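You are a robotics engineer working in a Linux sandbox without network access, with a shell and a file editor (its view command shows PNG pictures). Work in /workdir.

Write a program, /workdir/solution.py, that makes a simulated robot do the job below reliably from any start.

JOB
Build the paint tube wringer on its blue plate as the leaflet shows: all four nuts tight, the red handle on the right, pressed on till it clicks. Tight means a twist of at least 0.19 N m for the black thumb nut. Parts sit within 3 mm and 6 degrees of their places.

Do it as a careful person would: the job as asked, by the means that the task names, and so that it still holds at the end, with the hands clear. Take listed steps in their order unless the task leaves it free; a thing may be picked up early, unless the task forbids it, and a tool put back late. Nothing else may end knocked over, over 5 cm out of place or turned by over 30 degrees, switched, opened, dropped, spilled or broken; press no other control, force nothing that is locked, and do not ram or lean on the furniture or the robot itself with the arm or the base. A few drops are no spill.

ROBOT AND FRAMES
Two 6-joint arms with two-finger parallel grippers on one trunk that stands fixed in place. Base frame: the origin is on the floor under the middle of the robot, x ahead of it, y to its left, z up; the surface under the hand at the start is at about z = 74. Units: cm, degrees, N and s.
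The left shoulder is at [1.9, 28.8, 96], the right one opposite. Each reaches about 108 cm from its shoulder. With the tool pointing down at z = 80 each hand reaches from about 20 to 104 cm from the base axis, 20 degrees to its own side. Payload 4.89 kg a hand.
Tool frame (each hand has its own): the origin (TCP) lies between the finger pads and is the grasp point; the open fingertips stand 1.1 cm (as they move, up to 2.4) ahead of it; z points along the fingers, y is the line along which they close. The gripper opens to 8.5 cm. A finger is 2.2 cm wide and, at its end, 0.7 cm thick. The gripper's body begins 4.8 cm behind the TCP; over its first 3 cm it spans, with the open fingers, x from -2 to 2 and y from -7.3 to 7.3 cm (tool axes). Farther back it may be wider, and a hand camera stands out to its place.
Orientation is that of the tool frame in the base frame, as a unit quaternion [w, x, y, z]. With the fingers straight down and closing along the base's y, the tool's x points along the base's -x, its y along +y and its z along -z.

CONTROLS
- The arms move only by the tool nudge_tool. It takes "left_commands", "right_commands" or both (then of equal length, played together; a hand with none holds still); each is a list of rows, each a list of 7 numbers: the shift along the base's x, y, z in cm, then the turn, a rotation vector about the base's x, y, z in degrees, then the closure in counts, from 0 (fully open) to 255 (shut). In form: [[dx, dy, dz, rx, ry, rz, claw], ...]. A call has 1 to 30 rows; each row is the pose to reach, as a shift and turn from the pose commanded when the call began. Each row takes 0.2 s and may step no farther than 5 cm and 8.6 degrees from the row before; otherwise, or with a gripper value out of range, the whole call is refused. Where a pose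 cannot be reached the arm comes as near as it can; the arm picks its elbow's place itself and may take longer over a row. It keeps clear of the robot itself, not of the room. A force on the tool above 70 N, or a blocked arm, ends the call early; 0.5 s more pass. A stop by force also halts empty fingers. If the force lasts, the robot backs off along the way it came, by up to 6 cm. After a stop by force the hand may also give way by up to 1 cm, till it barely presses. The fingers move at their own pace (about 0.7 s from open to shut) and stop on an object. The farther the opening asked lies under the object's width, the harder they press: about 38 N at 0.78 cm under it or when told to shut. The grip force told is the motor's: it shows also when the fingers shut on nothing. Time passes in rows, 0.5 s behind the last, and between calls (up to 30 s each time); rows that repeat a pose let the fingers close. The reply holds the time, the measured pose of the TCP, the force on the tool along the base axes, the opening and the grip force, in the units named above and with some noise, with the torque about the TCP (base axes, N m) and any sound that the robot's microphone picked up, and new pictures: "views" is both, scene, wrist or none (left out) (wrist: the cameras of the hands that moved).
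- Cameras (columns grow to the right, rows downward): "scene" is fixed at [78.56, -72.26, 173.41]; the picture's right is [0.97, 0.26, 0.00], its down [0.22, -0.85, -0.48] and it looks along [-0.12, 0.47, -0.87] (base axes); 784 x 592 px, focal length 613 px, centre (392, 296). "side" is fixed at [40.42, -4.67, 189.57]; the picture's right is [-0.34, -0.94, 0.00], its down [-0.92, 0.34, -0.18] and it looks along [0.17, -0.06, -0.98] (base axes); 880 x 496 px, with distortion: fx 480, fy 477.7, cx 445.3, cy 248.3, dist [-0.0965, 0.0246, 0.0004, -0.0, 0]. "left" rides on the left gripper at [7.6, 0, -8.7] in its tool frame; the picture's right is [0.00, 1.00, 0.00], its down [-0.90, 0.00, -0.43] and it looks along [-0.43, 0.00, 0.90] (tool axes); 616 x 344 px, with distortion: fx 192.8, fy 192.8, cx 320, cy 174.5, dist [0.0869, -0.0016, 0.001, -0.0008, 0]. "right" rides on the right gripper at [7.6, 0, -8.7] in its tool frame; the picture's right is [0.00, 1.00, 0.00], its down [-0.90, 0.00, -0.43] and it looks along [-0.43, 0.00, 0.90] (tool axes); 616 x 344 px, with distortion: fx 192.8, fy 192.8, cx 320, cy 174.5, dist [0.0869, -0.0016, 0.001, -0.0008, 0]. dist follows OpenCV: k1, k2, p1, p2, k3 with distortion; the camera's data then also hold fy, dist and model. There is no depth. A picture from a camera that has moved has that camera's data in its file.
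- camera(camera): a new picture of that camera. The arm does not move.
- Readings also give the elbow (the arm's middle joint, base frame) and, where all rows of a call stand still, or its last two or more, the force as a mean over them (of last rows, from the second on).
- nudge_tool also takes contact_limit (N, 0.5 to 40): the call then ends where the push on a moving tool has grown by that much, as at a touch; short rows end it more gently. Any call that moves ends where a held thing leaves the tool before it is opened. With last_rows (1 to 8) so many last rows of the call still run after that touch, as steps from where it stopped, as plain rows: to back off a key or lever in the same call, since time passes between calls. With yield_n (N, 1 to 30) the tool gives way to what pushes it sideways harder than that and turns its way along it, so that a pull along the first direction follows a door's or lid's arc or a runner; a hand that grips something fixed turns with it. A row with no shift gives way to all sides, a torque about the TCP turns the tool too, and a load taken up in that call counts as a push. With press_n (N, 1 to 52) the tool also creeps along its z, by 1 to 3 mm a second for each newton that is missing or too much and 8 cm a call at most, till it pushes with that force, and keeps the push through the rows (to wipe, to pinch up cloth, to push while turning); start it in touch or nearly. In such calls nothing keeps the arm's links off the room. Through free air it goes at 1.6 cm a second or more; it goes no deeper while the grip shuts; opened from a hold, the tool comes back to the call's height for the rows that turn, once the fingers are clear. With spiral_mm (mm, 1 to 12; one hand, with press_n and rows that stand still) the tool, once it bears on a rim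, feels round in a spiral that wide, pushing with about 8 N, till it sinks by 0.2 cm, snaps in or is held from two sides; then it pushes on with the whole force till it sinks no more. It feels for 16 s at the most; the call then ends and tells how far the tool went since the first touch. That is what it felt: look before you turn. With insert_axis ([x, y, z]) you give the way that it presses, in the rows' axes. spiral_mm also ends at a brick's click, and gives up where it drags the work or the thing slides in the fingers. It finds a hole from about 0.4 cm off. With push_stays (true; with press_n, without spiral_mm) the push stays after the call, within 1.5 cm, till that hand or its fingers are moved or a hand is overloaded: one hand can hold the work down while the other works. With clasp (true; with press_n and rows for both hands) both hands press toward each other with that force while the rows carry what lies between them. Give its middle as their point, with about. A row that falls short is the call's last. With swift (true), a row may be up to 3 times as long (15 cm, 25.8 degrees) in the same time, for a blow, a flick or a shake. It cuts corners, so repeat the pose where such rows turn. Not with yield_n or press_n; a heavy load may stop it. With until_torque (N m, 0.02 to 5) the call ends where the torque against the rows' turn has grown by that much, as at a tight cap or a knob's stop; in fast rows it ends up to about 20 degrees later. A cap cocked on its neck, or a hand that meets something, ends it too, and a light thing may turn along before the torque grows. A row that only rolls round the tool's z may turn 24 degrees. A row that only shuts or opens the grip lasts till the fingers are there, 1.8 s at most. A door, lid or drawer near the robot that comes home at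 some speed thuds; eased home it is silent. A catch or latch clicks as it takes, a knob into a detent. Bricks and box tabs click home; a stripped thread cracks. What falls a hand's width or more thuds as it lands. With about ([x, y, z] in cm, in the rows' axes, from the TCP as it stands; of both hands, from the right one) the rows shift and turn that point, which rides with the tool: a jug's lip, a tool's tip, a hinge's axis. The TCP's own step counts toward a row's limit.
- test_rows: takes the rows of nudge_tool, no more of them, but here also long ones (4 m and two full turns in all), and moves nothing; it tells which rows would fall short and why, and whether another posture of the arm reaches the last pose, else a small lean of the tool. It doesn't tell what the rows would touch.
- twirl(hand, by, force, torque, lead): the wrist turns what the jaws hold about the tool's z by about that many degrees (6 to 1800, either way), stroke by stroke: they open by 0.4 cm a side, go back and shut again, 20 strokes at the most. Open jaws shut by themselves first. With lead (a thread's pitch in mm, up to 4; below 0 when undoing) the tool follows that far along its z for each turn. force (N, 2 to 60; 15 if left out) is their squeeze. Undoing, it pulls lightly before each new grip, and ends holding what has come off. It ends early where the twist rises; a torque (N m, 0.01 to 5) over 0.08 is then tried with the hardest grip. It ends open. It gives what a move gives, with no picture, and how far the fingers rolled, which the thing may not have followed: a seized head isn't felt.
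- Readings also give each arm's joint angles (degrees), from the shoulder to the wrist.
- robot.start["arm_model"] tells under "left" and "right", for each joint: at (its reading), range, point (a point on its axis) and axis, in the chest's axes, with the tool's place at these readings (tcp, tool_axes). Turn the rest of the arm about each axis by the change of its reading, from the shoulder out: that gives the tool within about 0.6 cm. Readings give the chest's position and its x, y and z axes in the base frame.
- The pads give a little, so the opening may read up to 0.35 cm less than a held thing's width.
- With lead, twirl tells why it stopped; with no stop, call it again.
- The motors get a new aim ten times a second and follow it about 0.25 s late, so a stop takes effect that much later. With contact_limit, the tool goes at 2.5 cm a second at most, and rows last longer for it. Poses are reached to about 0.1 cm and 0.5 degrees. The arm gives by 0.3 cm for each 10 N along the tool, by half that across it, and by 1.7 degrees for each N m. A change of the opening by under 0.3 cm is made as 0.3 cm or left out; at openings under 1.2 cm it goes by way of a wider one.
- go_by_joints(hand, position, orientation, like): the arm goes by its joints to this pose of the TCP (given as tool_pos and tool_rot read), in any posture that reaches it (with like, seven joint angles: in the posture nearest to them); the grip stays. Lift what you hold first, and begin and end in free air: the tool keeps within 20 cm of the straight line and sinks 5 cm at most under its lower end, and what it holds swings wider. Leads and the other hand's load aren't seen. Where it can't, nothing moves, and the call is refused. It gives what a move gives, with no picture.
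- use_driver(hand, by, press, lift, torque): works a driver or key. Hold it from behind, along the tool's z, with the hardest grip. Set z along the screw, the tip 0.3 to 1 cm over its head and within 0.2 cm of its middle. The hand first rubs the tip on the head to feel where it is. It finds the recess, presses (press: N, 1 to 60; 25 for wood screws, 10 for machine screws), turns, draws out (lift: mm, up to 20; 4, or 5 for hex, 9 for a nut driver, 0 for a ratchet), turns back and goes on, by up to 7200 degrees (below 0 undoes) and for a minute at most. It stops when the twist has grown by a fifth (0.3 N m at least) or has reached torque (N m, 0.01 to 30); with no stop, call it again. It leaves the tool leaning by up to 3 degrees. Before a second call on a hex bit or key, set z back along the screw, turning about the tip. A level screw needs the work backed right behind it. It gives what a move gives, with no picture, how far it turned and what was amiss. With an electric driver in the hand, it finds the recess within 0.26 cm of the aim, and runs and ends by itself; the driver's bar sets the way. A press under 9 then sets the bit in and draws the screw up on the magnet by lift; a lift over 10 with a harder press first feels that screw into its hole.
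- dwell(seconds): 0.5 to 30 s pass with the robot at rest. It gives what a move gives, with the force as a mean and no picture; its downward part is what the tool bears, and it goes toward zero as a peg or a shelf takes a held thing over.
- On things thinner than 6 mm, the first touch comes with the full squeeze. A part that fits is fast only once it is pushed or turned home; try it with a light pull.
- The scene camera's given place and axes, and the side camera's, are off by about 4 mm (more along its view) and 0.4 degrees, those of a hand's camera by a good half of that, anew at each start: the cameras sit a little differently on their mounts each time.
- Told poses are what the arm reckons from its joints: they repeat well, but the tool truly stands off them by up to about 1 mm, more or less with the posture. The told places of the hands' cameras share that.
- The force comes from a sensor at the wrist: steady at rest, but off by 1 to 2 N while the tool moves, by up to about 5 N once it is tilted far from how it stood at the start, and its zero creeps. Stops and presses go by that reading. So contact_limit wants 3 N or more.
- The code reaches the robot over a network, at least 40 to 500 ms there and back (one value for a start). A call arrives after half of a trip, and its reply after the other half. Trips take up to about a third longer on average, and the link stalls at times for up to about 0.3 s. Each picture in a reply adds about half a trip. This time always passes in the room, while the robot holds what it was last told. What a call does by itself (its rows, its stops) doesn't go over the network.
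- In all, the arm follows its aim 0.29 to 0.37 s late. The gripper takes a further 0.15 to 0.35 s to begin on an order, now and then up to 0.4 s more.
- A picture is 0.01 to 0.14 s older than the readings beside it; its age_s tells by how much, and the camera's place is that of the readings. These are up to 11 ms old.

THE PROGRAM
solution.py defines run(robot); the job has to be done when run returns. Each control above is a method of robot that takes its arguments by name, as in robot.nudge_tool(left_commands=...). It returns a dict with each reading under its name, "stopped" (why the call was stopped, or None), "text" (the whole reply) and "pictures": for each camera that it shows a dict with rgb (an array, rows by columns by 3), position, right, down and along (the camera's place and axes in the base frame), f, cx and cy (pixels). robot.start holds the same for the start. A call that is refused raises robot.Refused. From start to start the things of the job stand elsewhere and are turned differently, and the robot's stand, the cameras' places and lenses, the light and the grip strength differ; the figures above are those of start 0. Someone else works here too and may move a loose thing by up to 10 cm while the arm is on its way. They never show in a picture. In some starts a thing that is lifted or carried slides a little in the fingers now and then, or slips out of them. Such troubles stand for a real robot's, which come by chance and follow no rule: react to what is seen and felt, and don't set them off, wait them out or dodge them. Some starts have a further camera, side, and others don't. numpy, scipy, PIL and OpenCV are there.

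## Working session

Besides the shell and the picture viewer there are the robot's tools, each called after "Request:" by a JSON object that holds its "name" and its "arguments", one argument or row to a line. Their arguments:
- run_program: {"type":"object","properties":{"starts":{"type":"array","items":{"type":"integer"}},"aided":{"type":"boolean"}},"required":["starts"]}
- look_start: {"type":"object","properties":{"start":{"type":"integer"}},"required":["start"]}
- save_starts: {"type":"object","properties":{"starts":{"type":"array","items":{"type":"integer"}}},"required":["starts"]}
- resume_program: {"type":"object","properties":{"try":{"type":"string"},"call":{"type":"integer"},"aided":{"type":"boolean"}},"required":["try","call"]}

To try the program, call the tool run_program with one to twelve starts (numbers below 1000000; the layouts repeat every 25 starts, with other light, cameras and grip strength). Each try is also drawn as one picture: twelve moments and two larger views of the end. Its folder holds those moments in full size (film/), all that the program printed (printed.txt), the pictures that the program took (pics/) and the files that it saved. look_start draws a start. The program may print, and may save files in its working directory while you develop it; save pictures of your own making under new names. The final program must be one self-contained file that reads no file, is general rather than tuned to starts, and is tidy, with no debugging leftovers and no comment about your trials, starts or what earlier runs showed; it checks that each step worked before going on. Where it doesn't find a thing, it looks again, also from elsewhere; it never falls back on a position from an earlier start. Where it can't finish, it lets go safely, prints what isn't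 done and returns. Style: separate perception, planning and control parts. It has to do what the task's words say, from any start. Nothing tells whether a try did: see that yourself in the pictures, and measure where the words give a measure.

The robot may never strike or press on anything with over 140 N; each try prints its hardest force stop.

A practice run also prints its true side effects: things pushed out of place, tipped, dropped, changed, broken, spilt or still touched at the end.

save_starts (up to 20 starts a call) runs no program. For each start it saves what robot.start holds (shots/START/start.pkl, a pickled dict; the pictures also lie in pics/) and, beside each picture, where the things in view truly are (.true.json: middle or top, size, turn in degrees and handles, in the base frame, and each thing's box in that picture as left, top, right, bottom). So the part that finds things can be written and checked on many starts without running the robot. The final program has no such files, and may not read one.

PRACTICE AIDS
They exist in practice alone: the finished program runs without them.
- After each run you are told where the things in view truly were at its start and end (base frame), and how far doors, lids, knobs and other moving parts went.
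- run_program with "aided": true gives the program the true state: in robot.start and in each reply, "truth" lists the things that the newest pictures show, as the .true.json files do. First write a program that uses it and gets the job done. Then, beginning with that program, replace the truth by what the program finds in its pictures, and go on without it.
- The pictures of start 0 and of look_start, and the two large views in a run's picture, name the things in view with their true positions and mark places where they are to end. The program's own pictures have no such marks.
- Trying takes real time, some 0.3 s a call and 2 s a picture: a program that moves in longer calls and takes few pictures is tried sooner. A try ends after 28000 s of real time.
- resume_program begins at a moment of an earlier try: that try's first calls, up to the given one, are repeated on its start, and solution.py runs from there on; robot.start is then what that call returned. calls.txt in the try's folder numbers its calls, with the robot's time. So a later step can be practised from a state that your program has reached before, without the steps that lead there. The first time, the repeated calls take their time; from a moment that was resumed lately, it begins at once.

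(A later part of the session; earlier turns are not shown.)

```bash
cd /workdir && sed -n 420,702p src/c_perception.py
```

```text
    rough = [(guess, view) for kind in kinds for view in views
             for guess in guesses(view, kind, kind.rests if tumbled else kind.rests[:1],
                                  table + (0.3 if tumbled else kind.stored_at), wanted)]
    tried, found = [], []
    for guess, view in sorted(rough, key=lambda pair: pair[0].apart(pair[1].eye)):
        done = tried + [thing for thing in found if thing.score > 0.55]
        if any(alike(guess, other, 0.7, 20) for other in done):
            continue
        tried.append(guess)
        kind, near = guess.kind, best_views(views, guess) or [view]
        place = guess.place
        loose = 0.4 if tumbled or kind is NUT else 0
        if loose:
            place = at_best_height(near, guess, view.eye, (-0.6, 4.5 if tumbled else 0.9))
        if colour_score(near, kind, place) > 0.2:
            place = climb(near, kind, place, [0.3, 0.3, loose, 0, 0, 15 / kind.solid.radius])
            place = fit(near, edge_solid(kind), place, [0.5, 0.5, loose + 0.05, 0, 0, 8],
                        reaches=(3, 2, 1.5))
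            found.append(rated(near, kind, place))
    surest = []
    for thing in sorted(found, key=lambda thing: -thing.score - 0.02 * thing.kind.solid.radius):
        if thing.score > 0.25 and not any(overlap(thing, other) for other in surest):
            surest.append(thing)
    return sorted(surest, key=lambda thing: -thing.score)


def at_best_height(views, thing, eye, span):
    """The thing's pose, moved along the line of sight from the eye to where all views agree."""
    sight = (thing.position - eye) / (thing.position - eye)[2]
    places = [shifted(thing.place, lift * sight) for lift in sorted(np.arange(*span, 0.3), key=abs)]
    return max(places, key=lambda place: colour_score(views, thing.kind, place))


# ---- Looking closely at one thing ----

def refined(views, kind, place):
    """The thing at the nearest pose that fits the views; level, unless it clearly leans."""
    def fitted(start, lean):
        start = climb(views, kind, start, [0.25, 0.25, 0.25, lean, lean, swivel])
        place = fit(views, kind.solid, start, [0.3, 0.3, 0.3, lean, lean, swivel])
        return rated(views, kind, place)

    swivel = min(20 / kind.solid.radius, 8)
    level = kind.levelled(place, within=3)
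    leaning = fitted(place, swivel)
    if level is None:
        level = kind.levelled(leaning.place, within=1.5 * swivel)
    if level is None:
        return leaning
    level = fitted(level, 0)
    return leaning if leaning.evidence > 1.1 * level.evidence else level


def attitudes(kind):
    """Rotations spread over all the ways that a thing of the kind can lie."""
    height = np.linspace(0.99, -0.99, 100)
    around = np.arange(100) * np.pi * (3 - np.sqrt(5))
    directions = np.c_[np.cos(around), np.sin(around), height / np.sqrt(1 - height ** 2)]
    if kind.round_about is not None:
        return [swing(kind.round_about, direction) for direction in directions]
    return [turn(yaw * Z) @ swing(direction, Z) for direction in directions[::2]
            for yaw in range(0, 360, 20)]


def likeliest(views, kind, places, count):
    """Of many rough poses, the few unlike ones that the views' colours favour."""
    chosen = []
    for place in sorted(places, key=lambda place: -colour_score(views, kind, place)):
        if not any(alike(Thing(kind, place), Thing(kind, other), 1, 25) for other in chosen):
            chosen.append(place)
        if len(chosen) == count:
            break
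    return chosen


def locate(views, guess):
    """The exact pose of a thing that two close views show about where it is guessed.

    It is tried as guessed, lying in each of its ways, and leaning in any way.
    """
    kind = guess.kind
    best = refined(views, kind, guess.place)
    for _ in range(2):
        middle = best.position
        tries = [place for rest in kind.rests for place in likeliest(
            views, kind, [pose(middle, turn(yaw * Z) @ rest) for yaw in range(0, 360, 15)], 3)]
        tries += likeliest(views, kind, [pose(middle, way) for way in attitudes(kind)], 8)
        best = max([best] + [refined(views, kind, place) for place in tries],
                   key=lambda thing: thing.evidence)
        if not 0.3 < best.score < 0.68:
            break
    return best


def in_column(views, seat, top):
    """The part as the views best show it in its seat, or on its way there from a height."""
    return max((refined(views, seat.kind, shifted(seat.place, lift * Z))
                for lift in np.arange(0, top + 0.4 - seat.position[2], 0.4)),
               key=lambda thing: thing.evidence)


def lacks_hole(views, thing):
    """Whether no dark hole shows where one faces the camera, as in a lid that looks like a nut."""
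    darkness = []
    for view, (centre, normal, radius) in itertools.product(views, thing.kind.solid.holes):
        middle, facing = apply(thing.place, centre), thing.place[:3, :3] @ normal
        if unit(view.eye - middle) @ facing > 0.6:
            points = np.vstack([middle, middle + 1.8 * radius * spokes_round(facing)])
            inside, *around = sample(view.smooth, view.project(points)).mean(1) + 6
            darkness.append(np.log(np.median(around) / inside))
    return max(darkness, default=1) < 0.4


def seen_again(views, thing):
    """The thing as newer views show it, if it has stayed about where it was."""
    place = fit(views, thing.kind.solid, thing.place, [0.15, 0.15, 0.01, 0, 0, 1.5],
                reaches=(3, 2, 1.5))
    hits = edge_hits(views, thing.kind.solid, place)
    return Thing(thing.kind, place, hits.sum() / max(len(hits), 40))


def in_fingers(view, kind, held):
    """The pose in the tool's frame of a part that is held about so."""
    place = fit([view], kind.solid, view.tool @ held, [0.3, 0.03, 0.3, 0.3, 4, 0.3],
                view.tool[:3, :3], reaches=(4, 3, 2, 1.5))
    return inverse(view.tool) @ place


def slide(view, kind, before):
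    """How far a held part has slid along the fingers, judged across the line of sight."""
    fits = [in_fingers(view, kind, shifted(before, down * Z)) for down in (0, 0.35, 0.7, 1.05)]
    hits = [edge_hits([view], kind.solid, view.tool @ held).sum() for held in fits]
    now = fits[np.argmax(np.multiply(hits, (1.15, 1, 1, 1)))]
    sight = unit(now[:3, 3] - apply(inverse(view.tool), view.eye))
    across = unit(Z - sight[2] * sight)
    return (now[:3, 3] - before[:3, 3]) @ across / across[2]


# ---- What is known of the table ----

class Floor:
    """A map of the table top: where it is bare, and how high unknown things may stand on it.

    Large things, such as the leaflet and the wall, are taken to rise steeply from their foot.
    """

    CELL, CORNER, SHAPE = 0.5, np.array([35, -85]), np.array([180, 290])
    BARE, WOOD, FOREIGN, COVERED, UNSEEN = range(5)

    def __init__(self, level):
        self.level = level
        corners = np.moveaxis(np.indices(self.SHAPE), 0, -1) * self.CELL + self.CORNER
        self.points = np.insert(corners, 2, level, axis=-1)
        self.cells = np.full(self.SHAPE, self.UNSEEN, np.uint8)
        self.large, self.heights = np.zeros(self.SHAPE, bool), np.zeros(self.SHAPE)

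    def update(self, views, things):
        seen = np.min([self._cells_in(view, things) for view in views], axis=0)
        settled = self.large | (self.cells == self.BARE)
        kept = (seen == self.UNSEEN) | (seen == self.COVERED) & settled
        self.cells = np.where(kept, self.cells, seen)
        foreign = self.cells == self.FOREIGN
        dense = cv2.blur(foreign + 0.5 * (self.cells == self.WOOD), (41, 13)) > 0.8
        large = ~opened(~foreign, (7, 21)) & (cv2.dilate(np.uint8(dense), np.ones((13, 41))) > 0)
        self.large = large & (np.cumsum(self.cells == self.BARE, axis=0) > 40)
        widened = cv2.dilate(np.uint8(self.large), np.ones((1, 5)))
        self.heights = np.max([0.8 * opened(self.cells == self.WOOD, (3, 3)),
                               3.5 * opened(foreign & ~self.large, (3, 3)),
                               2.4 * self.CELL * np.cumsum(widened, axis=0)], axis=0)

    def _cells_in(self, view, things):
        known, _ = view.outline([piece for thing in things for piece in thing.pieces])
        known = cv2.dilate(known, np.ones((7, 7))) > 0
        picture = np.select([view.colours["table"] > 0.5, known, view.colours["wood"] > 0.5],
                            [self.BARE, self.COVERED, self.WOOD], self.FOREIGN).astype(np.uint8)
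        pixels = view.project(self.points)
        shown = view.shows(pixels) & (unit(self.points - view.eye)[..., 2] < -0.4)
        return np.where(shown, sample(picture, pixels, cv2.INTER_NEAREST), self.UNSEEN)

    def at(self, layer, points):
        index = np.clip(np.round((points[..., :2] - self.CORNER) / self.CELL), 0, self.SHAPE - 1)
        return layer[tuple(np.moveaxis(index.astype(int), -1, 0))]


def opened(mask, size):
    """The mask without its specks."""
    return cv2.morphologyEx(mask.astype(np.uint8), cv2.MORPH_OPEN, np.ones(size)) > 0


class Bench:
    """All that is known to stand on the table."""

    def __init__(self, plate):
        self.plate, self.level = plate, plate.position[2]
        self.fixed, self.loose, self.mistaken = [plate], [], []
        self.blocked = []  # tool poses on the way to which the hand met something
        self.floor = Floor(self.level)

    @property
    def things(self):
        return self.fixed + self.loose

    @property
    def headroom(self):
        """A height that clears every loose part, wherever it may have been put meanwhile."""
        tops = [piece[:, 2].max() for thing in self.loose for piece in thing.pieces]
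        return max(tops + [self.level + 4]) + 1.2

    def missing(self, kind):
        return kind.count - sum(thing.kind is kind for thing in self.things)

    def take_stock(self, views):
        """Enter the board, the parts and the rollers' cradle."""
        self.floor.update(views, self.fixed)
        self.fixed += [board for board in spot(views, [BOARD], self.level) if board.score > 0.5][:1]
        self.admit(spot(views, PARTS, self.level))
        rollers = [thing for thing in self.loose if thing.kind in (SILVER, GOLD)]
        if len(rollers) == 2 and abs(rollers[0].apart(rollers[1].position) - 5.7) < 0.7:
            x, y, _ = (rollers[0].position + rollers[1].position) / 2
            self.fixed.append(Thing(CRADLE, pose((x, y, self.level), rollers[0].place[:3, :3])))
        self.floor.update(views, self.things)

    def search(self, views, kind):
        """Enter parts of a kind that are missing, however they lie, also on top of the work."""
        def over_plate(point):
            return np.linalg.norm((point - self.plate.position)[:2]) < 10

        self.admit(spot(views, [kind], self.level, tumbled=True)
                   + spot(views, [kind], self.level + 5, over_plate, tumbled=True))
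        self.floor.update(views, self.things)

    def admit(self, sighted):
        """Enter the likeliest of the sighted parts, as far as such parts are missing."""
        for thing in sorted(sighted, key=self.promise, reverse=True):
            known = any(other.kind.solid.distance(apply(inverse(other.place), thing.position)) < 0.1
                        or alike(thing, other, 1.2, 180) for other in self.things + self.mistaken)
            if self.missing(thing.kind) > 0 and self.promise(thing) > 0.25 and not known:
                self.loose.append(thing)

    def promise(self, thing):
        """A sighting's score, less for one far off or on the leaflet."""
        around = thing.position[:2] + circle(2.5, sides=8)
        odd = thing.apart(self.plate.position) > 50 or self.floor.at(self.floor.large, around).any()
        return thing.score - 0.3 * odd

    def has_room_for(self, thing):
        """Whether the thing could lie so without cutting deep into what is fixed."""
        points = apply(thing.place, thing.kind.solid.probes)
        return all(other.kind.solid.gap(apply(inverse(other.place), points), 1) > -0.45
                   for other in self.fixed)

    def others(self, thing):
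        return [other for other in self.things if other is not thing]

    def unmasked(self, views, thing):
        """The views without what hides the thing in them."""
        return [view.behind(self.others(thing), thing.position[2] + 0.3) for view in views]

    def clearance(self, shapes, without=None, far=2.0):
        """How near the shapes come to the table or to anything on it (`far` at most)."""
        least = far
        for solid, place in shapes:
            points = apply(place, solid.probes)
            ground = self.level + self.floor.at(self.floor.heights, points)
            least = min(least, (points[:, 2] - ground).min() + 0.15)
            low, high = points.min(0) - far, points.max(0) + far
            for thing in self.others(without):
                other = thing.kind.solid
                if thing.apart(np.clip(thing.position, low, high)) < other.radius:
                    local = inverse(thing.place) @ place
                    least = min(least, other.gap(apply(local, solid.probes), far),
                                solid.gap(apply(inverse(local), other.probes), far))
        return least

    def free_spots(self):
        """A grid of points on the table, and how much bare room there is around each."""
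        free = (self.floor.heights == 0) & (self.floor.cells < Floor.COVERED)
        free = (~opened(~free, (2, 2))).astype(np.uint8)
        for thing in self.things:
            cells = (np.vstack(thing.pieces)[:, :2] - Floor.CORNER) / Floor.CELL
            cv2.fillConvexPoly(free, cv2.convexHull(cells[:, ::-1].astype(np.int32)), 0)
        room = cv2.distanceTransform(free, cv2.DIST_L2, 5) * Floor.CELL
        return self.floor.points[::4, ::4].reshape(-1, 3), room[::4, ::4].ravel()
```

```bash
cd /workdir && cat src/d_planning.py
```

```text
# ======================================================================================
# Planning
# ======================================================================================

STANDOFF = 4.0
STEEPEST = 62
MARGINS, TIGHTEST = (0.34, 0.22), 0.04


class Trouble(Exception):
    """A step did not go as planned."""


class Lost(Trouble):
    """A part was not found although the whole table was searched."""


def hand_pose(position, yaw=0.0, pointing=-Z):
    """A tool pose: turned by yaw about the vertical, then swung to point as asked."""
    return pose(position, swing(-Z, pointing) @ turn(yaw * Z) @ DOWN)


def backed(tool, distance=STANDOFF):
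    return tool @ pose(-distance * Z)


def lean(tool):
    return angle_between(tool[:3, 2], -Z)


PARKED = {"left": hand_pose((45, 48, TABLE + 38)), "right": hand_pose((50, -55, TABLE + 34))}


def survey_poses(side, yaw):
    """Poses from which a hand's camera sees its side of the table, lane by lane."""
    lane, poses = [(49, 0), (60, 0), (72, 0), (82, 25)], []
    for y in (20,) if side == "left" else (-13, -46):
        poses += [hand_pose((x, y, TABLE + 23), yaw, turn(-slant * Y) @ -Z) for x, slant in lane]
        lane.reverse()
    return poses


def plate_poses(plate):
    """Poses from which the right hand's camera sees the plate and its studs from all sides."""
    return [hand_pose(plate.position + offset, yaw) for offset, yaw in (
        ((0, 0, 15), -100), ((3, -4, 13), 0), ((3, 4, 13), 0), ((0, 0, 15), 100))]


class Reach:
    """Which tool poses an arm can take, and how its wrist gets from one to another."""

    def __init__(self, start, side):
        model = start["arm_model"][side]
        points = np.array(model["point"]) + start["chest position"]
        across, wrist_axis = np.array(model["axis"])[[1, 6]]
        tcp = np.array(model["tcp"]) + start["chest position"]
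        wrist = points[6] + wrist_axis * ((points[5] - points[6]) @ wrist_axis)
        self.pivot = points[0]
        self.offset = (wrist - self.pivot) @ across
        self.hand, self.forehand = np.linalg.norm(wrist - [tcp, points[5]], axis=1)
        self.stretch = sum(np.linalg.norm(np.cross(b - a, across))
                           for a, b in ((points[1], points[3]), (points[3], points[4])))

    def _wrist(self, tool):
        """The wrist's place from the pivot, the normal of the arm's plane, and the way back."""
        wrist = tool[:3, 3] - self.hand * tool[:3, 2] - self.pivot
        span = max(np.hypot(*wrist[:2]), abs(self.offset))
        across = turn((heading(wrist) - np.degrees(np.arcsin(self.offset / span))) * Z) @ Y
        return wrist, across, unit(np.cross(across, tool[:3, 2]))

    def wrist_frame(self, tool):
        """The pose of WRIST_JOINTS."""
        wrist, across, back = self._wrist(tool)
        inward = -np.sign(self.offset) * across
        return pose(wrist + self.pivot, np.column_stack([inward, back, np.cross(inward, back)]))

    def posture(self, tool):
        """How far the elbow is from straight (cm), and the turn of the last joint."""
        wrist, across, back = self._wrist(tool)
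        spare = self.stretch - np.linalg.norm(np.cross(wrist + self.forehand * back, across))
        return spare, heading(back @ tool[:3, :2])

    def allows(self, *tools, slack=1.0):
        return all(slack < spare < self.stretch - 25 and abs(twist) < 172 - 5 * slack
                   for spare, twist in map(self.posture, tools))

    def drawn_in(self, tool):
        """The pose, moved toward the arm's pivot as far as is needed to reach it."""
        inward = unit((self.pivot - tool[:3, 3]) * (1, 1, 0))
        for _ in range(20):
            if self.posture(tool)[0] < 1.0:
                tool = shifted(tool, inward)
        return tool

    def yaw(self, tool):
        """The yaw of hand_pose, counted the way that the last joint can turn."""
        upright = swing(tool[:3, 2], -Z) @ tool[:3, :3] @ DOWN
        guess = heading(tool[:3, 3] - self.pivot) + self.posture(tool)[1]
        return guess + wrapped(heading(upright[:, 0]) - guess)

    def line(self, start, end, shift_step, turn_step):
        """Poses from start to end, no farther apart than the steps."""
        def at(share):
            between = (1 - share) * start + share * end
            return hand_pose(between[:3, 3], yaws @ (1 - share, share), between[:3, 2])

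        yaws = np.array([self.yaw(start), self.yaw(end)])
        angle = 8 * max(turn_between(at(k / 8), at((k + 1) / 8)) for k in range(8))
        length = np.linalg.norm(end[:3, 3] - start[:3, 3])
        count = int(np.ceil(max(length / shift_step, angle / turn_step, 1)))
        return [at(k / count) for k in range(1, count + 1)]


@dataclass(eq=False)
class Grasp:
    """A way to hold a part. `held` is the part's pose in the tool's frame."""

    kind: Kind
    held: np.ndarray
    width: float
    fit_for_seat: bool
    spare: float  # how much farther the fingers may reach over the part
    gap: float = 0.7  # how much wider than the part they come

    @property
    def opening(self):
        return round(min(self.width + self.gap, WIDEST), 1)

    def tool(self, place):
        return place @ inverse(self.held)

    def firmer(self, tool):
        """Deeper and wider forms of the grasp with their tool poses, down to the grasp itself."""
        depths = np.linspace(self.spare, 0, 1 + round(self.spare / 0.15))
        for deeper, gap in itertools.product(depths, (1.2, self.gap)):
            yield (replace(self, held=shifted(self.held, -deeper * Z), gap=gap),
                   backed(tool, -deeper))

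    def laying(self, rest):
        """The tool's pose that lays the part at the origin in this way; None if it can't."""
        tool = self.tool(pose(self.kind.height(rest) * Z, rest))
        if lean(tool) > STEEPEST:
            return None
        fingers = [finger_solid(round(width, 1)).corners for width in (self.width, self.opening)]
        lacking = max(0, 0.1 - apply(tool, np.vstack(fingers))[:, 2].min())
        tool = shifted(tool, lacking * Z)
        clear = lacking <= self.kind.hop and apply(tool, WRIST.corners)[:, 2].min() > 0.3
        return tool if clear else None

    def can_lay(self, rest):
        return self.laying(rest) is not None

    def closed_on(self, held):
        """The grasp that results when the fingers square up a part that lies so between them."""
        x, _, z = held[:3, 3] - self.held[:3, 3]
        pitch = turn_vector(held[:3, :3] @ self.held[:3, :3].T)[1]
        return replace(self, held=nudged(self.held, np.array([x, 0, z, 0, pitch, 0])))


def grasps(thing):
    """The ways to pinch a thing with the very fingertips, each with its cost and tool pose."""
    kind, found = thing.kind, []
    for twin, site in itertools.product(kind.alike(unrolled(thing)), kind.sites):
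        for roll, pitch in itertools.product(site.rolls, range(0, 360, 5)):
            frame = twin if site.axis is None else twin @ pose(rotation=turn(roll * site.axis))
            pointing = turn(pitch * site.across) @ (X if site.across is Z else -Z)
            slant = angle_between(frame[:3, :3] @ pointing, -Z)
            if slant > STEEPEST:
                continue
            cost = angle_between(pointing, -Z) + 0.7 * slant + 8 * kind.sites.index(site)
            for closing, aside in itertools.product((site.across, -site.across), (0, -0.8, 0.8)):
                straight = site is kind.sites[0] and pitch == aside == 0
                most = kind.depth if straight else 0.75
                least = most - 0.3 if straight else 0.2 if aside else kind.shallowest
                axes = np.column_stack([np.cross(closing, pointing), closing, pointing])
                ahead = least + site.extra_depth(roll) - tip_ahead(site.width)
                grip = pose(site.point + axes @ (aside, 0, ahead), axes)
                grasp = Grasp(kind, inverse(grip), site.width, straight, most - least)
                found.append((cost + 60 * abs(aside), grasp, frame @ grip))
    return found


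def unrolled(thing):
    """The thing's pose; a round one is rolled so that its line of closing is level."""
    kind, rotation = thing.kind, thing.place[:3, :3]
    if kind.round_about is None:
        return thing.place
    level = np.cross(Z + 0.001 * X, rotation @ kind.round_about)
    across = rotation @ kind.sites[0].across
    roll = np.degrees(np.arctan2(np.cross(across, level) @ rotation @ kind.round_about,
                                 across @ level))
    return thing.place @ pose(rotation=turn(roll * kind.round_about))


class Planner:
    """Plans the moves of one arm among the things on the bench."""

    def __init__(self, bench, reach, builders_reach):
        self.bench, self.reach, self.builders_reach = bench, reach, builders_reach

    def shapes(self, tool, opening, grasp=None):
        shapes = [(finger_solid(round(opening, 1)), tool), (WRIST, tool),
                  (WRIST_JOINTS, self.reach.wrist_frame(tool))]
        return shapes + ([(grasp.kind.solid, tool @ grasp.held)] if grasp else [])

    def clearance(self, tool, opening, grasp=None, without=None):
        return self.bench.clearance(self.shapes(tool, opening, grasp), without)

    def lowest(self, tool, opening, grasp=None):
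        return min(apply(place, solid.corners)[:, 2].min()
                   for solid, place in self.shapes(tool, opening, grasp))

    def route(self, start, goal, opening, grasp=None):
        """Two poses by which the way to the goal leads clear of everything: up and across."""
        ends = (start, goal)
        height = max(start[2, 3], goal[2, 3])
        if np.linalg.norm(start[:2, 3] - goal[:2, 3]) > 8:
            hang = max(end[2, 3] - self.lowest(end, opening, grasp) for end in ends)
            height = max(height, self.bench.headroom + hang)
        margins = [min(0.8, self.clearance(end, opening, grasp) - 0.15) for end in ends]
        fronts = np.inf, self.bench.plate.position[0]  # the second keeps off the leaflet
        for front, lift in itertools.product(fronts, (0, 2, 4, 7, 11)):
            up, over = (self.reach.drawn_in(pose((min(end[0, 3], front), end[1, 3], height + lift),
                                                 end[:3, :3])) for end in ends)
            legs = [(start, up, margins[0]), (up, over, 1.0), (over, goal, margins[1])]
            if all(self.reach.allows(tool, slack=0.2)
                   and self.clearance(tool, opening, grasp) > margin
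                   for a, b, margin in legs for tool in self.reach.line(a, b, 2.0, 12)):
                return up, over
        raise Trouble("there is no clear way for the arm")

    def way_back(self, tool):
        """Poses by which the empty hand draws back until its fingers are free to open and shut."""
        ways = [[backed(tool, back)] for back in np.arange(0, STANDOFF + 0.1, 0.5)]
        ways += [[backed(tool), shifted(backed(tool), up * Z)] for up in np.arange(0.5, 9, 0.5)]
        ways = [list(map(self.reach.drawn_in, way)) for way in ways]
        return next((way for way in ways if self.clearance(way[-1], WIDEST) > 1
                     and self.clearance(way[-1], 0) > 0.5), ways[-1])

    def way_out(self, tool, grasp, without=None):
        """The nearest pose from which a held part can be lifted straight up, if there is one."""
        def free(start, end):
            return all(self.reach.allows(step, slack=0.2)
                       and self.clearance(step, grasp.width, grasp, without) > margin
                       for step in self.reach.line(start, end, 0.5, 12))

        margin = min(self.clearance(tool, grasp.width, grasp, without), 0.1) - 0.15
        raised = shifted(tool, 0.5 * Z)
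        shifts = [0 * X] + [far * spoke for far in (1.5, 3, 5) for spoke in spokes_round(Z)[::2]]
        for out in (shifted(raised, shift) for shift in shifts):
            if free(raised, out) and free(out, self.reach.drawn_in(shifted(out, 6 * Z))):
                return out
        return None

    def rings(self, thing):
        """Sets of poses from which the hand's camera sees the thing, the closest set first.

        Each maps a yaw to the pose and to the share of the thing that is hidden from there.
        """
        outward = heading(thing.position - self.reach.pivot)
        for slant, distance in itertools.product((0, 15, 30, 45), (8, 10.5, 13, 16)):
            pointing = turn(outward * Z) @ turn(-slant * Y) @ -Z
            tools = {yaw: hand_pose(thing.position - distance * pointing, outward + yaw, pointing)
                     for yaw in range(-150, 151, 30)}
            yield {yaw: (tool, self._hidden_share(thing, tool)) for yaw, tool in tools.items()
                   if self.reach.allows(tool) and self.clearance(tool, WIDEST) > 1.5
                   and self.lowest(tool, WIDEST) > self.bench.headroom - 0.5}

    def viewpoints(self, thing, now):
        """Two poses that show the thing from different sides; none if it is out of reach."""
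        yaw_now = self.reach.yaw(now) - heading(thing.position - self.reach.pivot)
        for ring in self.rings(thing):
            costs = {(a, b): 400 * (ring[a][1] + ring[b][1]) + abs(abs(a - b) - 120)
                     + 0.2 * abs(yaw_now - a) + 0.3 * abs(b)
                     for a in ring for b in ring if 90 <= abs(a - b) <= 150}
            if costs:
                return [ring[yaw][0] for yaw in min(costs, key=costs.get)]
        return []

    def seat_views(self, seat):
        """Poses above the studs from which the hand's camera looks across a cheek into a seat."""
        above = (*seat.position[:2], self.bench.level + STUD_TOP + 3)
        tools = [hand_pose(above, heading(seat.place[:3, 0]) + yaw) for yaw in (90, -90, 75, -75)]
        return list(filter(self.reach.allows, tools))

    def overlooks(self, point):
        """Poses from which the hand's camera sees the table around a point, from three sides."""
        outward, tools = heading(point - self.reach.pivot), []
        for yaw in (-110, 0, 110):
            for back in range(0, 30, 4):
                above = np.r_[point[:2], self.bench.level + 15] - back * (turn(outward * Z) @ X)
                tool = hand_pose(above, outward + yaw)
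                if self.reach.allows(tool) and self.clearance(tool, WIDEST) > 1.5:
                    tools.append(tool)
                    break
        return tools

    def _hidden_share(self, thing, tool):
        eye = apply(tool, CAMERA_MOUNT[:3, 3])
        points = apply(thing.place, 0.8 * thing.kind.solid.probes[::3])
        hidden = np.zeros(len(points), bool)
        for other in self.bench.others(thing):
            if other.apart(thing.position) < other.kind.solid.radius + 12:
                local = inverse(other.place)
                hidden |= other.kind.solid.hides(apply(local, points), apply(local, eye))
        return hidden.mean()

    def can_take(self, thing, grasp, tool, margin):
        return (self.lowest(tool, grasp.width) > self.bench.level + margin - 0.15
                and self.reach.allows(tool, shifted(tool, 2 * Z), backed(tool))
                and not any(np.linalg.norm(tool - other) < 1 for other in self.bench.blocked)
                and self.clearance(tool, grasp.width, without=thing) > margin
                and all(self.clearance(backed(tool, back), grasp.opening) > margin
                        for back in (0, 2, STANDOFF))
                and self.way_out(tool, grasp, thing) is not None)

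    def ways_to_take(self, thing, suits, margins=MARGINS):
        """The grasps that suit and are clear of other things, with their tool poses, best first."""
        options = [(cost + 0.02 * abs(self.reach.posture(tool)[1]), grasp, tool)
                   for cost, grasp, tool in grasps(thing) if suits(grasp)]
        options.sort(key=lambda option: option[0])
        for margin, (_, least, tool) in itertools.product(margins, options):
            if self.can_take(thing, least, tool, margin):
                yield next(way for way in least.firmer(tool)
                           if suits(way[0]) and self.can_take(thing, *way, margin - 1e-6))

    def grasp_for_seat(self, thing):
        """A grasp by which the thing can go straight into its seat, and the tool's pose."""
        return next(self.ways_to_take(thing, lambda grasp: grasp.fit_for_seat), None)

    def grasp_to_shift(self, thing):
        """A grasp by which the thing can be set down handier, as nearly upright as can be."""
        kind = thing.kind
        for margins, rest in itertools.product((MARGINS, [TIGHTEST]), kind.lays):
            if kind.tilt(rest) < kind.tilt(thing.place) + 40:
                ways = self.ways_to_take(thing, lambda grasp: grasp.can_lay(rest), margins)
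                for grasp, tool in itertools.islice(ways, 6):
                    if self.set_down_pose(grasp, tool, [rest]) is not None:
                        return replace(grasp, fit_for_seat=False), tool
        return None

    def can_right(self, thing):
        """Whether the thing stands upright or can be brought nearer to that in one go."""
        kind, tilt = thing.kind, thing.kind.tilt(thing.place)
        better = [rest for rest in kind.lays if kind.tilt(rest) < tilt - 30]
        return tilt < 80 or any(self.ways_to_take(
            thing, lambda grasp: any(map(grasp.can_lay, better)), margins=[0.4]))

    def handy_spots(self, kind, now):
        """Some bare spots that the building arm reaches: roomy ones near plate and hand first."""
        plate = self.bench.plate.position
        spots, room = self.bench.free_spots()
        to_plate, to_hand = (np.linalg.norm(spots - point, axis=1) for point in (plate, now[:3, 3]))
        spare = room - kind.solid.radius
        usable = (spare > 1.5) & (spots[:, 0] < plate[0] + 2) & (to_plate < 40)
        costs = to_hand + 2 * to_plate + 40 * np.maximum(4.5 - spare, 0)
        apart = []
        for point in spots[usable][np.argsort(costs[usable])]:
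            if (len(apart) < 8 and all(np.linalg.norm(point - other) > 5 for other in apart)
                    and self.builders_reach.allows(hand_pose(point + 10 * Z), slack=3)):
                apart.append(point)
        return apart

    def set_down_pose(self, grasp, now, rests):
        """A tool pose that lays the held part on bare table, so that work on it can go on."""
        for rest in filter(grasp.can_lay, rests):
            for tool in itertools.islice(self.ways_to_lay(grasp, rest, now), 16):
                if self.can_right(Thing(grasp.kind, tool @ grasp.held)):
                    return tool
        return None

    def ways_to_lay(self, grasp, rest, now):
        """Tool poses that lay the held part on the table in this way, the nearest first."""
        for point in self.handy_spots(grasp.kind, now):
            tools = [pose(point, turn(yaw * Z)) @ grasp.laying(rest) for yaw in range(0, 360, 30)]
            tools.sort(key=lambda tool: abs(self.reach.yaw(tool) - self.reach.yaw(now)))
            yield from (tool for tool in tools if self.can_leave(grasp, tool))

    def can_leave(self, grasp, tool):
        """Whether there is room to lower the held part to this pose and to let go of it."""
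        return (self.reach.allows(tool, shifted(tool, 3 * Z), backed(tool), slack=3)
                and self.clearance(shifted(tool, 0.3 * Z), grasp.opening, grasp) > 0.3
                and self.clearance(shifted(tool, 3 * Z), grasp.opening, grasp) > 1)

    def seat_pose(self, grasp, seat, now):
        """The tool's pose when the held part is in its seat."""
        tools = [grasp.tool(twin) for twin in grasp.kind.alike(seat)]
        tools = [tool for tool in tools if lean(tool) < 25 and self.reach.allows(tool)]
        if not tools:
            raise Trouble(f"the seat of the {grasp.kind.name} is out of reach")
        return min(tools, key=lambda tool: abs(self.reach.posture(tool)[1])
                   + 0.2 * abs(self.reach.yaw(tool) - self.reach.yaw(now)))
```

```bash
cd /workdir && sed -n 1,300p src/e_control.py
```

```text
# ======================================================================================
# Control
# ======================================================================================

LIGHT_TOUCH, BUMP = 5, 12
NUT_TORQUE, NUT_PITCH, NUT_RUN = 0.3, 1.0, 2200  # N m, mm, degrees from stud's end to bar
HANDLE_BORE, HANDLE_PUSH = 1.6, 58


def claw_for(opening):
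    return int(round(255 * np.clip(1 - opening / WIDEST, 0, 1)))


class Arm:
    """One arm with its gripper and camera. Every move starts from the measured pose."""

    ROWS, ROW_SHIFT, ROW_TURN = 30, 4.5, 7.8

    def __init__(self, robot, side):
        self.robot, self.side = robot, side
        self.reach = Reach(robot.start, side)
        self.mount = CAMERA_MOUNT
        self.claw = 0
        self.grasp = None
        self.taken_at = None  # the tool's pose when it took the part that it holds
        self.as_taken = None  # where the camera saw that part in the fingers then
        self.heard = []
        self.read(robot.start)

    def read(self, reply):
        w, *xyz = reply[f"{self.side}_tool_rot"]
        self.tool = pose(reply[f"{self.side}_tool_pos"], Rotation.from_quat([*xyz, w]).as_matrix())
        self.opening = reply[f"{self.side}_opening"]
        self.force = np.array(reply[f"{self.side}_ft_force"])
        self.heard += [line for line in reply["text"].splitlines() if line.startswith("heard")]
        return reply

    def call(self, control, **arguments):
        try:
            return self.read(control(**arguments))
        except self.robot.Refused as refusal:
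            raise Trouble(f"the robot refused a call ({refusal})") from refusal

    @property
    def position(self):
        return self.tool[:3, 3]

    @property
    def tip_height(self):
        return apply(self.tool, tip_ahead(self.opening) * Z)[2]

    @property
    def holding(self):
        return self.grasp is not None and abs(self.opening - self.grasp.width) < 0.4

    @property
    def load(self):
        return Thing(self.grasp.kind, self.tool @ self.grasp.held)

    def look(self):
        picture = self.play([self.tool], views="wrist")["pictures"][self.side]
        return View.from_hand(picture, self.position, self.mount, self.opening)

    def play(self, poses, **options):
        """One call whose rows are these poses."""
        rows = [[*map(float, target[:3, 3] - self.position),
                 *map(float, turn_vector(target[:3, :3] @ self.tool[:3, :3].T)), self.claw]
                for target in poses]
        reply = self.call(self.robot.nudge_tool, **{f"{self.side}_commands": rows}, **options)
        if self.grasp is not None and not self.holding:
            raise Trouble("it has slipped out of the fingers")
        return reply

    def move(self, *targets, pace=1.0, **options):
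        """Go through the poses on straight lines, in free air."""
        rows = []
        for start, end in zip((self.tool, *targets), targets):
            rows += self.reach.line(start, end, self.ROW_SHIFT * pace, self.ROW_TURN)
        rows.append(rows[-1])
        while rows:
            count = 1
            while count < min(len(rows), self.ROWS) and turn_between(self.tool, rows[count]) < 165:
                count += 1
            reply = self.play(rows[:count], **options)
            if reply["stopped"] or np.linalg.norm(self.position - rows[count - 1][:3, 3]) > 1.5:
                raise Trouble(f"the {self.side} arm fell short ({reply['stopped']})")
            rows = rows[count:]

    def creep(self, target):
        """Go slowly to a pose near other things, ready to stop at a bump."""
        self.move(target, pace=0.3, contact_limit=BUMP)

    def settle(self, target):
        """Go to the pose, and take up what is left of the arm's error."""
        for _ in range(3):
            self.creep(target)
            error = np.linalg.norm(self.position - target[:3, 3])
            if error < 0.06 and turn_between(self.tool, target) < 0.3:
                return

    def lift(self, height):
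        self.move(shifted(self.tool, height * Z), pace=0.2)

    def feel(self, shift, limit=LIGHT_TOUCH, step=0.4):
        """Go straight until the push has grown by the limit; tells whether it did."""
        count = int(np.clip(np.ceil(np.linalg.norm(shift) / step), 1, self.ROWS))
        rows = [shifted(self.tool, shift * k / count) for k in range(1, count + 1)]
        return bool(self.play(rows, contact_limit=limit)["stopped"])

    def feel_round(self, direction, push):
        """Search for the opening that the held part has just missed."""
        self.play([self.tool] * 3, press_n=push, spiral_mm=4, insert_axis=[*map(float, direction)])

    def grip(self, opening):
        if self.claw != claw_for(opening):
            self.claw = claw_for(opening)
            self.play([self.tool])

    def squeeze(self, width):
        """Grip with full force, without letting the fingers run on if nothing is there."""
        self.grip(width - 1.0)

    def let_go(self, gap=0.8):
        """Open by the gap; gives the part as it was left."""
        thing, self.grasp = self.load, None
        self.grip(self.opening + gap)
        return thing

    def twirl(self, by, torque):
        """Screw the nut between the fingers; gives the angle, and whether the torque was met."""
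        self.grasp = None
        reply = self.call(self.robot.twirl, hand=self.side, by=by, torque=torque,
                          lead=float(np.copysign(NUT_PITCH, by)))
        self.claw = claw_for(self.opening)
        return abs(reply.get("fingers rolled", 0)), "torque asked for" in (reply["stopped"] or "")


class Hands:
    """Takes the arms about the bench, one at a time, and picks parts up and sets them down."""

    def __init__(self, robot):
        self.right, self.left = Arm(robot, "right"), Arm(robot, "left")
        self.bench = None
        self.working = self.left

    def planner(self, arm):
        return Planner(self.bench, arm.reach, self.right.reach)

    def go(self, arm, goal):
        """Travel clear of all that is known, once the other arm has made room."""
        if self.working is not arm:
            self.park()
            self.working = arm
        if self.bench is None:
            return arm.move(goal)
        planner = self.planner(arm)
        up, over = planner.route(arm.tool, goal, arm.opening, arm.grasp)
        pace = 0.6 if arm.grasp else 1.0
        if planner.lowest(goal, arm.opening, arm.grasp) > self.bench.level + STUD_TOP + 2:
            return arm.move(up, over, goal, pace=pace)
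        arm.move(up, over, pace=pace)
        if np.linalg.norm(over - goal) > 0.1:
            arm.creep(goal)

    def park(self):
        self.go(self.working, PARKED[self.working.side])

    def look_from(self, arm, tools):
        views = []
        for tool in tools:
            self.go(arm, tool)
            arm.grip(WIDEST)
            views.append(arm.look())
        return views

    def withdraw(self, arm):
        arm.move(*self.planner(arm).way_back(arm.tool), pace=0.3)

    def lift_out(self, arm):
        """Lift the held part a little, drawing it aside first if something overhangs it."""
        out = self.planner(arm).way_out(arm.tool, arm.grasp)
        if out is None:
            self.bench.loose.append(arm.let_go())
            raise Trouble("it is caught under something")
        arm.move(shifted(arm.tool, 0.5 * Z), out, shifted(out, 1.5 * Z), pace=0.2)

    def pick_up(self, arm, thing, grasp, tool):
        """Take the part and lift it. A way that fails is not tried again for it."""
        self.bench.blocked.append(tool)
        arm.grip(grasp.opening)
        self.go(arm, backed(tool))
        seen = seen_again(self.bench.unmasked([arm.look()], thing), thing)
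        if seen.score < 0.25:
            raise Trouble("it is no longer where it was")
        place = seen.place @ inverse(thing.place) @ tool @ grasp.held
        thing.place, tool = seen.place, grasp.tool(place)
        arm.settle(backed(tool, 0.8 * STANDOFF))
        arm.feel(tool[:3, 3] - arm.position)
        if np.linalg.norm(tool[:3, 3] - arm.position) > 0.3:
            raise Trouble("the fingers met something on their way to it")
        grasp = grasp.closed_on(inverse(arm.tool) @ place)
        arm.squeeze(grasp.width)
        if abs(arm.opening - grasp.width) > 0.35:
            arm.grip(grasp.opening)
            raise Trouble("the fingers did not close on it as they should")
        self.bench.blocked.clear()
        self.bench.loose.remove(thing)
        arm.grasp, arm.taken_at = grasp, arm.tool
        arm.as_taken = in_fingers(arm.look(), grasp.kind, grasp.held)
        self.lift_out(arm)

    @staticmethod
    def allow_for_slide(arm):
        """Look at the held part, and correct the grasp if the part has slid down in it."""
        slid = slide(arm.look(), arm.grasp.kind, arm.as_taken)
        if slid > 0.12:
            arm.grasp = replace(arm.grasp, held=shifted(arm.grasp.held, min(slid, 1.1) * Z))

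    def set_down(self, arm):
        """Lay the held part on a bare spot of the table or, failing that, where it came from."""
        planner, grasp = self.planner(arm), arm.grasp
        for _ in range(4):
            tool = planner.set_down_pose(grasp, arm.tool, grasp.kind.lays)
            if tool is None:
                break
            self.go(arm, shifted(tool, 3 * Z))
            self.bench.floor.update([arm.look()], self.bench.things + [arm.load])
            if planner.can_leave(grasp, tool):
                return self.lower_and_leave(arm)
        self.go(arm, shifted(arm.taken_at, 3 * Z))
        self.lower_and_leave(arm)

    def lower_and_leave(self, arm):
        arm.feel(-3.6 * Z, 4, step=0.25)
        self.bench.loose.append(arm.let_go())
        self.withdraw(arm)


class Scout:
    """Finds the plate and the parts with the hands' cameras."""

    SURE, LESS_SURE, IN_PLACE = 0.58, 0.45, 0.36

    def __init__(self, hands):
        self.hands = hands
        self.last_seen = {}

    def survey(self, yaw):
        hands = self.hands
        return {arm: hands.look_from(arm, filter(arm.reach.allows, survey_poses(arm.side, yaw)))
                for arm in (hands.left, hands.right)}

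    def set_up(self):
        """Find the plate, calibrate the cameras on it and take stock of the parts."""
        hands, left = self.hands, self.hands.left
        for yaw in (0, 60, -60):
            views = self.survey(yaw)
            if plate := self.measure_plate(views[hands.right]):
                break
        else:
            raise Trouble("the plate is not to be found")
        left.mount, _ = calibrate(views[left], rough_mount(views[left]), plate.place,
                                  (0.03, 0.03, 0.03, 0.05))
        hands.bench = Bench(plate)
        hands.bench.take_stock([view.remounted(arm.mount) for arm in views for view in views[arm]])

    def measure_plate(self, views):
        """The plate, seen from close by and touched; None if it isn't found both ways."""
        arm = self.hands.right
        arm.mount = rough_mount(views)
        plates = spot([view.remounted(arm.mount) for view in views], [PLATE], TABLE)
        if not plates or plates[0].score < 0.4:
            return None
        plate = plates[0]
        close = best_views(views, plate) + self.hands.look_from(arm, plate_poses(plate))
        arm.mount, plate.place = calibrate_either_way(close, arm.mount, plate.place)
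        error = self.touch_plate(plate) - PLATE_TOP - plate.position[2]
        if abs(error) > 0.7:
            return None
        arm.mount, plate.place = calibrate(close, arm.mount, shifted(plate.place, error * Z),
                                           (1, 1, 0.005, 3))
        return plate

    def touch_plate(self, plate):
        """The height of the plate's top, felt between the studs."""
        arm = self.hands.right
        above = hand_pose(apply(plate.place, (2, 0, 15)), 90)
        arm.move(above)
        arm.grip(0)
        try:
            arm.creep(shifted(above, (PLATE_TOP + tip_ahead(0) + 1 - 15) * Z))
            arm.feel(-2 * Z, 4, step=0.1)
            return arm.tip_height
        finally:
            arm.move(above)

    def arms_for(self, point):
        """Both arms, the one that is better placed to work at the point first."""
```

```bash
cd /workdir && sed -n 300,600p src/e_control.py
```

```text
        """Both arms, the one that is better placed to work at the point first."""
        right, left = self.hands.right, self.hands.left
        near = right.reach.allows(hand_pose(point + 2 * Z), hand_pose(point + 10 * Z))
        if near or (np.linalg.norm(point - right.reach.pivot)
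                    < np.linalg.norm(point - left.reach.pivot)):
            return right, left
        return left, right

    def find(self, kind):
        """A loose part of the kind, just measured. The table is searched anew while none is."""
        bench = self.hands.bench
        for yaw in (None, 0, 100, -100):
            last_chance = yaw == -100
            if last_chance:
                bench.mistaken.clear()
            if yaw is not None:
                bench.search(sum(self.survey(yaw).values(), []), kind)
            for _ in range(2 * kind.count + 2):
                if kind in self.last_seen:
                    self.look_around(self.last_seen.pop(kind), kind)
                things = [thing for thing in bench.loose if thing.kind is kind]
                if not things:
                    break
                thing = min(things, key=lambda thing: thing.apart(bench.plate.position))
                lenient = last_chance and thing.apart(bench.plate.position) < 35
                if self.inspect(thing, self.LESS_SURE if lenient else self.SURE):
                    return thing
        raise Lost(f"no {kind.name} is to be seen")

    def look_around(self, point, kind):
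        """Look for a missing part from several sides of where it was last."""
        bench, arm = self.hands.bench, self.arms_for(point)[0]
        if tools := self.hands.planner(arm).overlooks(point):
            bench.search(self.hands.look_from(arm, tools), kind)

    def inspect(self, thing, sure):
        """Measure the thing's pose from close by; tells whether it is there."""
        bench, arm = self.hands.bench, self.arms_for(thing.position)[0]
        views = self.hands.look_from(arm, self.hands.planner(arm).viewpoints(thing, arm.tool))
        found = locate(bench.unmasked(views, thing), thing) if views else replace(thing, score=0)
        if (found.score < sure or not bench.has_room_for(found)
                or (thing.kind is NUT and lacks_hole(views, found))):
            bench.loose.remove(thing)
            bench.mistaken.append(thing)
            self.last_seen[thing.kind] = thing.position
            return False
        thing.place, thing.score = found.place, found.score
        bench.floor.update(views, bench.things)
        return True

    def look_into(self, seat):
        """If a part was lost over its seat, see whether it has fallen into that or part way."""
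        arm, bench, last = self.hands.right, self.hands.bench, self.last_seen.get(seat.kind)
        if last is None or seat.kind is HANDLE or np.linalg.norm((last - seat.position)[:2]) > 5:
            return
        views = self.hands.look_from(arm, self.hands.planner(arm).seat_views(seat)[:2])
        found = in_column(bench.unmasked(views, seat), seat, bench.level + seat.kind.mouth)
        if found.score > self.SURE:
            del self.last_seen[seat.kind]
            if is_seated(found, seat):
                bench.fixed.append(seat)
            else:
                bench.loose.append(found)

    def sees_in_place(self, seat):
        """Whether the part shows in its seat, from where the hand is or from elsewhere."""
        arm, bench = self.hands.right, self.hands.bench

        def shown():
            arm.grip(WIDEST)
            views = bench.unmasked([arm.look()], seat)
            return rated(views, seat.kind, seat.place).score > self.IN_PLACE

        if shown():
            return True
        for tool in self.hands.planner(arm).seat_views(seat):
            self.hands.go(arm, tool)
            if shown():
                return True
        return False


class Builder:
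    """Works through the leaflet. The right hand builds; either hand fetches."""

    ATTEMPTS = 20

    def __init__(self, robot):
        self.hands = Hands(robot)
        self.scout = Scout(self.hands)
        self.arm = self.hands.right
        self.to_do = leaflet_steps()

    @property
    def bench(self):
        return self.hands.bench

    def build(self):
        self.scout.set_up()
        while self.to_do:
            kind, seat = self.to_do[0]
            self.install(Thing(kind, self.bench.plate.place @ pose(seat)))
            self.to_do.pop(0)

    def install(self, seat):
        """Fetch a part, fit it and check it; after any trouble, carry on from what is left."""
        for attempt in range(self.ATTEMPTS):
            try:
                if attempt:
                    self.recover()
                    self.scout.look_into(seat)
                if seat not in self.bench.fixed:
                    thing = self.scout.find(seat.kind)
                    if is_seated(thing, seat):
                        self.bench.loose.remove(thing)
                        self.bench.fixed.append(seat)
                        return
                    if self.fetch(thing):
                        self.fit(seat)
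                if seat in self.bench.fixed:
                    return self.check(seat)
            except Lost:
                raise
            except Trouble as trouble:
                print(f"{seat.kind.name}: {trouble}")
        raise Trouble(f"the {seat.kind.name} could not be fitted")

    def fetch(self, thing):
        """Take a part so that it can go into its seat, or else set it down handier."""
        hands = self.hands
        if plan := hands.planner(self.arm).grasp_for_seat(thing):
            hands.pick_up(self.arm, thing, *plan)
            return True
        for arm in self.scout.arms_for(thing.position):
            if plan := hands.planner(arm).grasp_to_shift(thing):
                hands.pick_up(arm, thing, *plan)
                hands.set_down(arm)
                return False
        self.bench.blocked.clear()
        raise Trouble("it lies where the fingers cannot take it")

    def recover(self):
        """Come back to an empty hand in free air."""
        arm = self.hands.working
        if arm.holding:
            self.hands.lift_out(arm)
            return self.hands.set_down(arm)
        if arm.grasp is not None:
            self.scout.last_seen[arm.grasp.kind] = arm.load.position
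            arm.grasp = None
        self.hands.withdraw(arm)

    def fit(self, seat):
        kind = seat.kind
        if kind is HANDLE:
            self.press_on(seat)
        else:
            self.lower_into(seat)
        if kind is NUT:
            self.tighten(seat)
        else:
            self.arm.let_go(0.35 if kind is SILVER else 0.8)
        self.bench.fixed.append(seat)
        self.hands.withdraw(self.arm)

    def check(self, seat):
        """Make sure of a part that merely lies in its seat; nuts and handle were felt to hold."""
        if seat.kind in (NUT, HANDLE):
            return
        flush = seat.kind is not WHITE or self.press_flush(seat)
        if not (flush and self.scout.sees_in_place(seat)):
            self.bench.fixed.remove(seat)
            self.bench.loose.append(replace(seat))
            raise Trouble("it has not stayed in its seat")

    def line_up(self, seat, offset):
        """Bring the held part to an offset from its seat; gives the tool's pose at the seat."""
        arm, planner = self.arm, self.hands.planner(self.arm)
        target = planner.seat_pose(arm.grasp, seat.place, arm.tool)
        self.hands.go(arm, shifted(target, offset + unit(offset)))
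        self.hands.allow_for_slide(arm)
        target = planner.seat_pose(arm.grasp, seat.place, arm.tool)
        arm.settle(shifted(target, offset))
        return target

    def lower_into(self, seat):
        arm, kind = self.arm, seat.kind
        depth = self.bench.level + kind.mouth + 0.35 - seat.position[2]
        level = self.line_up(seat, depth * Z)[2, 3]
        beyond = 0 if kind is WHITE else 0.5
        arm.feel((kind.short - beyond - depth) * Z)
        if arm.position[2] - level > kind.short + 0.35:
            arm.feel_round(-Z, 8)
        if arm.position[2] - level > kind.short + 0.35:
            arm.lift(level + depth - arm.position[2])
            raise Trouble("it did not go down into its seat")

    def press_flush(self, seat):
        """Push a top block down with shut fingers; tells whether it is flush with its cheek."""
        arm, flush = self.arm, self.bench.level + CHEEK_TOP
        above = hand_pose((*seat.position[:2], flush + tip_ahead(0) + 1.5),
                          180 * round(arm.reach.yaw(arm.tool) / 180))
        self.hands.go(arm, above)
        arm.grip(0)
        for push in (10, 25):
            arm.settle(above)
            arm.feel(-2.6 * Z, push, step=0.2)
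            proud = arm.tip_height - flush
            self.hands.withdraw(arm)
            if proud < 0.25:
                return True
        return False

    def tighten(self, seat):
        """Run the nut down till it meets the torque twice; take it off if it binds or spins."""
        arm, grasp = self.arm, self.arm.grasp
        rolled, met = arm.twirl(360, NUT_TORQUE)
        for _ in range(6):
            self.reach_round_nut(seat, NUT_RUN - rolled)
            angle, met_again = arm.twirl(120 if met else 1800, NUT_TORQUE)
            rolled, stuck, met = rolled + angle, met and met_again, met_again
            if stuck:
                break
        if stuck and rolled > 0.75 * NUT_RUN:
            return
        for _ in range(5):
            arm.twirl(-1800, 2 * NUT_TORQUE)
            if arm.opening < grasp.width + 0.4:
                arm.grasp = grasp
                arm.squeeze(grasp.width)
                break
        raise Trouble("it did not run down its stud")

    def reach_round_nut(self, seat, still_to_turn):
        """Set the open fingers over the whole height of the nut's head."""
        arm, width = self.arm, NUT.sites[0].width
        if arm.opening < width + 0.6:
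            self.hands.withdraw(arm)
            arm.grip(width + 1.2)
        height = max(still_to_turn, 0) / 360 * NUT_PITCH / 10 + tip_ahead(width) - 0.2
        arm.settle(hand_pose(seat.position + height * Z, arm.reach.yaw(arm.tool)))

    def press_on(self, seat):
        """Push the handle onto the gold roller's shaft until it clicks; centre the roller again."""
        arm, along = self.arm, seat.place[:3, 1]
        home = self.line_up(seat, -(HANDLE_BORE + 0.5) * along)[:3, 3]
        rest = arm.force

        def clicked():
            return any("snap" in sound or "click" in sound for sound in arm.heard)

        def push():
            return (rest - arm.force) @ along

        def to_go():
            return (home - arm.position) @ along

        arm.heard.clear()
        arm.feel((HANDLE_BORE + 0.9) * along, 18, step=0.12)
        if to_go() > 0.5:
            arm.feel_round(along, 15)
        for _ in range(15):
            if clicked() or push() > HANDLE_PUSH or not -1 < to_go() < 0.5:
                break
            arm.play([shifted(arm.tool, 0.25 * along)] * 2)
        if not clicked():
            arm.move(shifted(arm.tool, (to_go() - HANDLE_BORE - 2.5) * along), pace=0.2)
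            raise Trouble("it did not click onto the shaft")
        for _ in range(2):
            arm.play([shifted(arm.tool, -0.035 * push() * along)] * 2)
        for _ in range(3):
            if abs(to_go()) < 0.06 or arm.feel(to_go() * along, 4, step=0.1):
                break

    def finish(self):
        """Leave both hands empty and clear of the work."""
        for _ in range(3):
            try:
                if self.to_do and self.bench is not None:
                    self.recover()
                return self.hands.park()
            except Trouble as trouble:
                print(f"Clearing the hands: {trouble}")


def run(robot):
    builder = Builder(robot)
    try:
        builder.build()
        print("The wringer is built.")
    except Trouble as trouble:
        print(f"Stopped: {trouble}. Not done:", ", ".join(kind.name for kind, _ in builder.to_do))
    finally:
        builder.finish()
```

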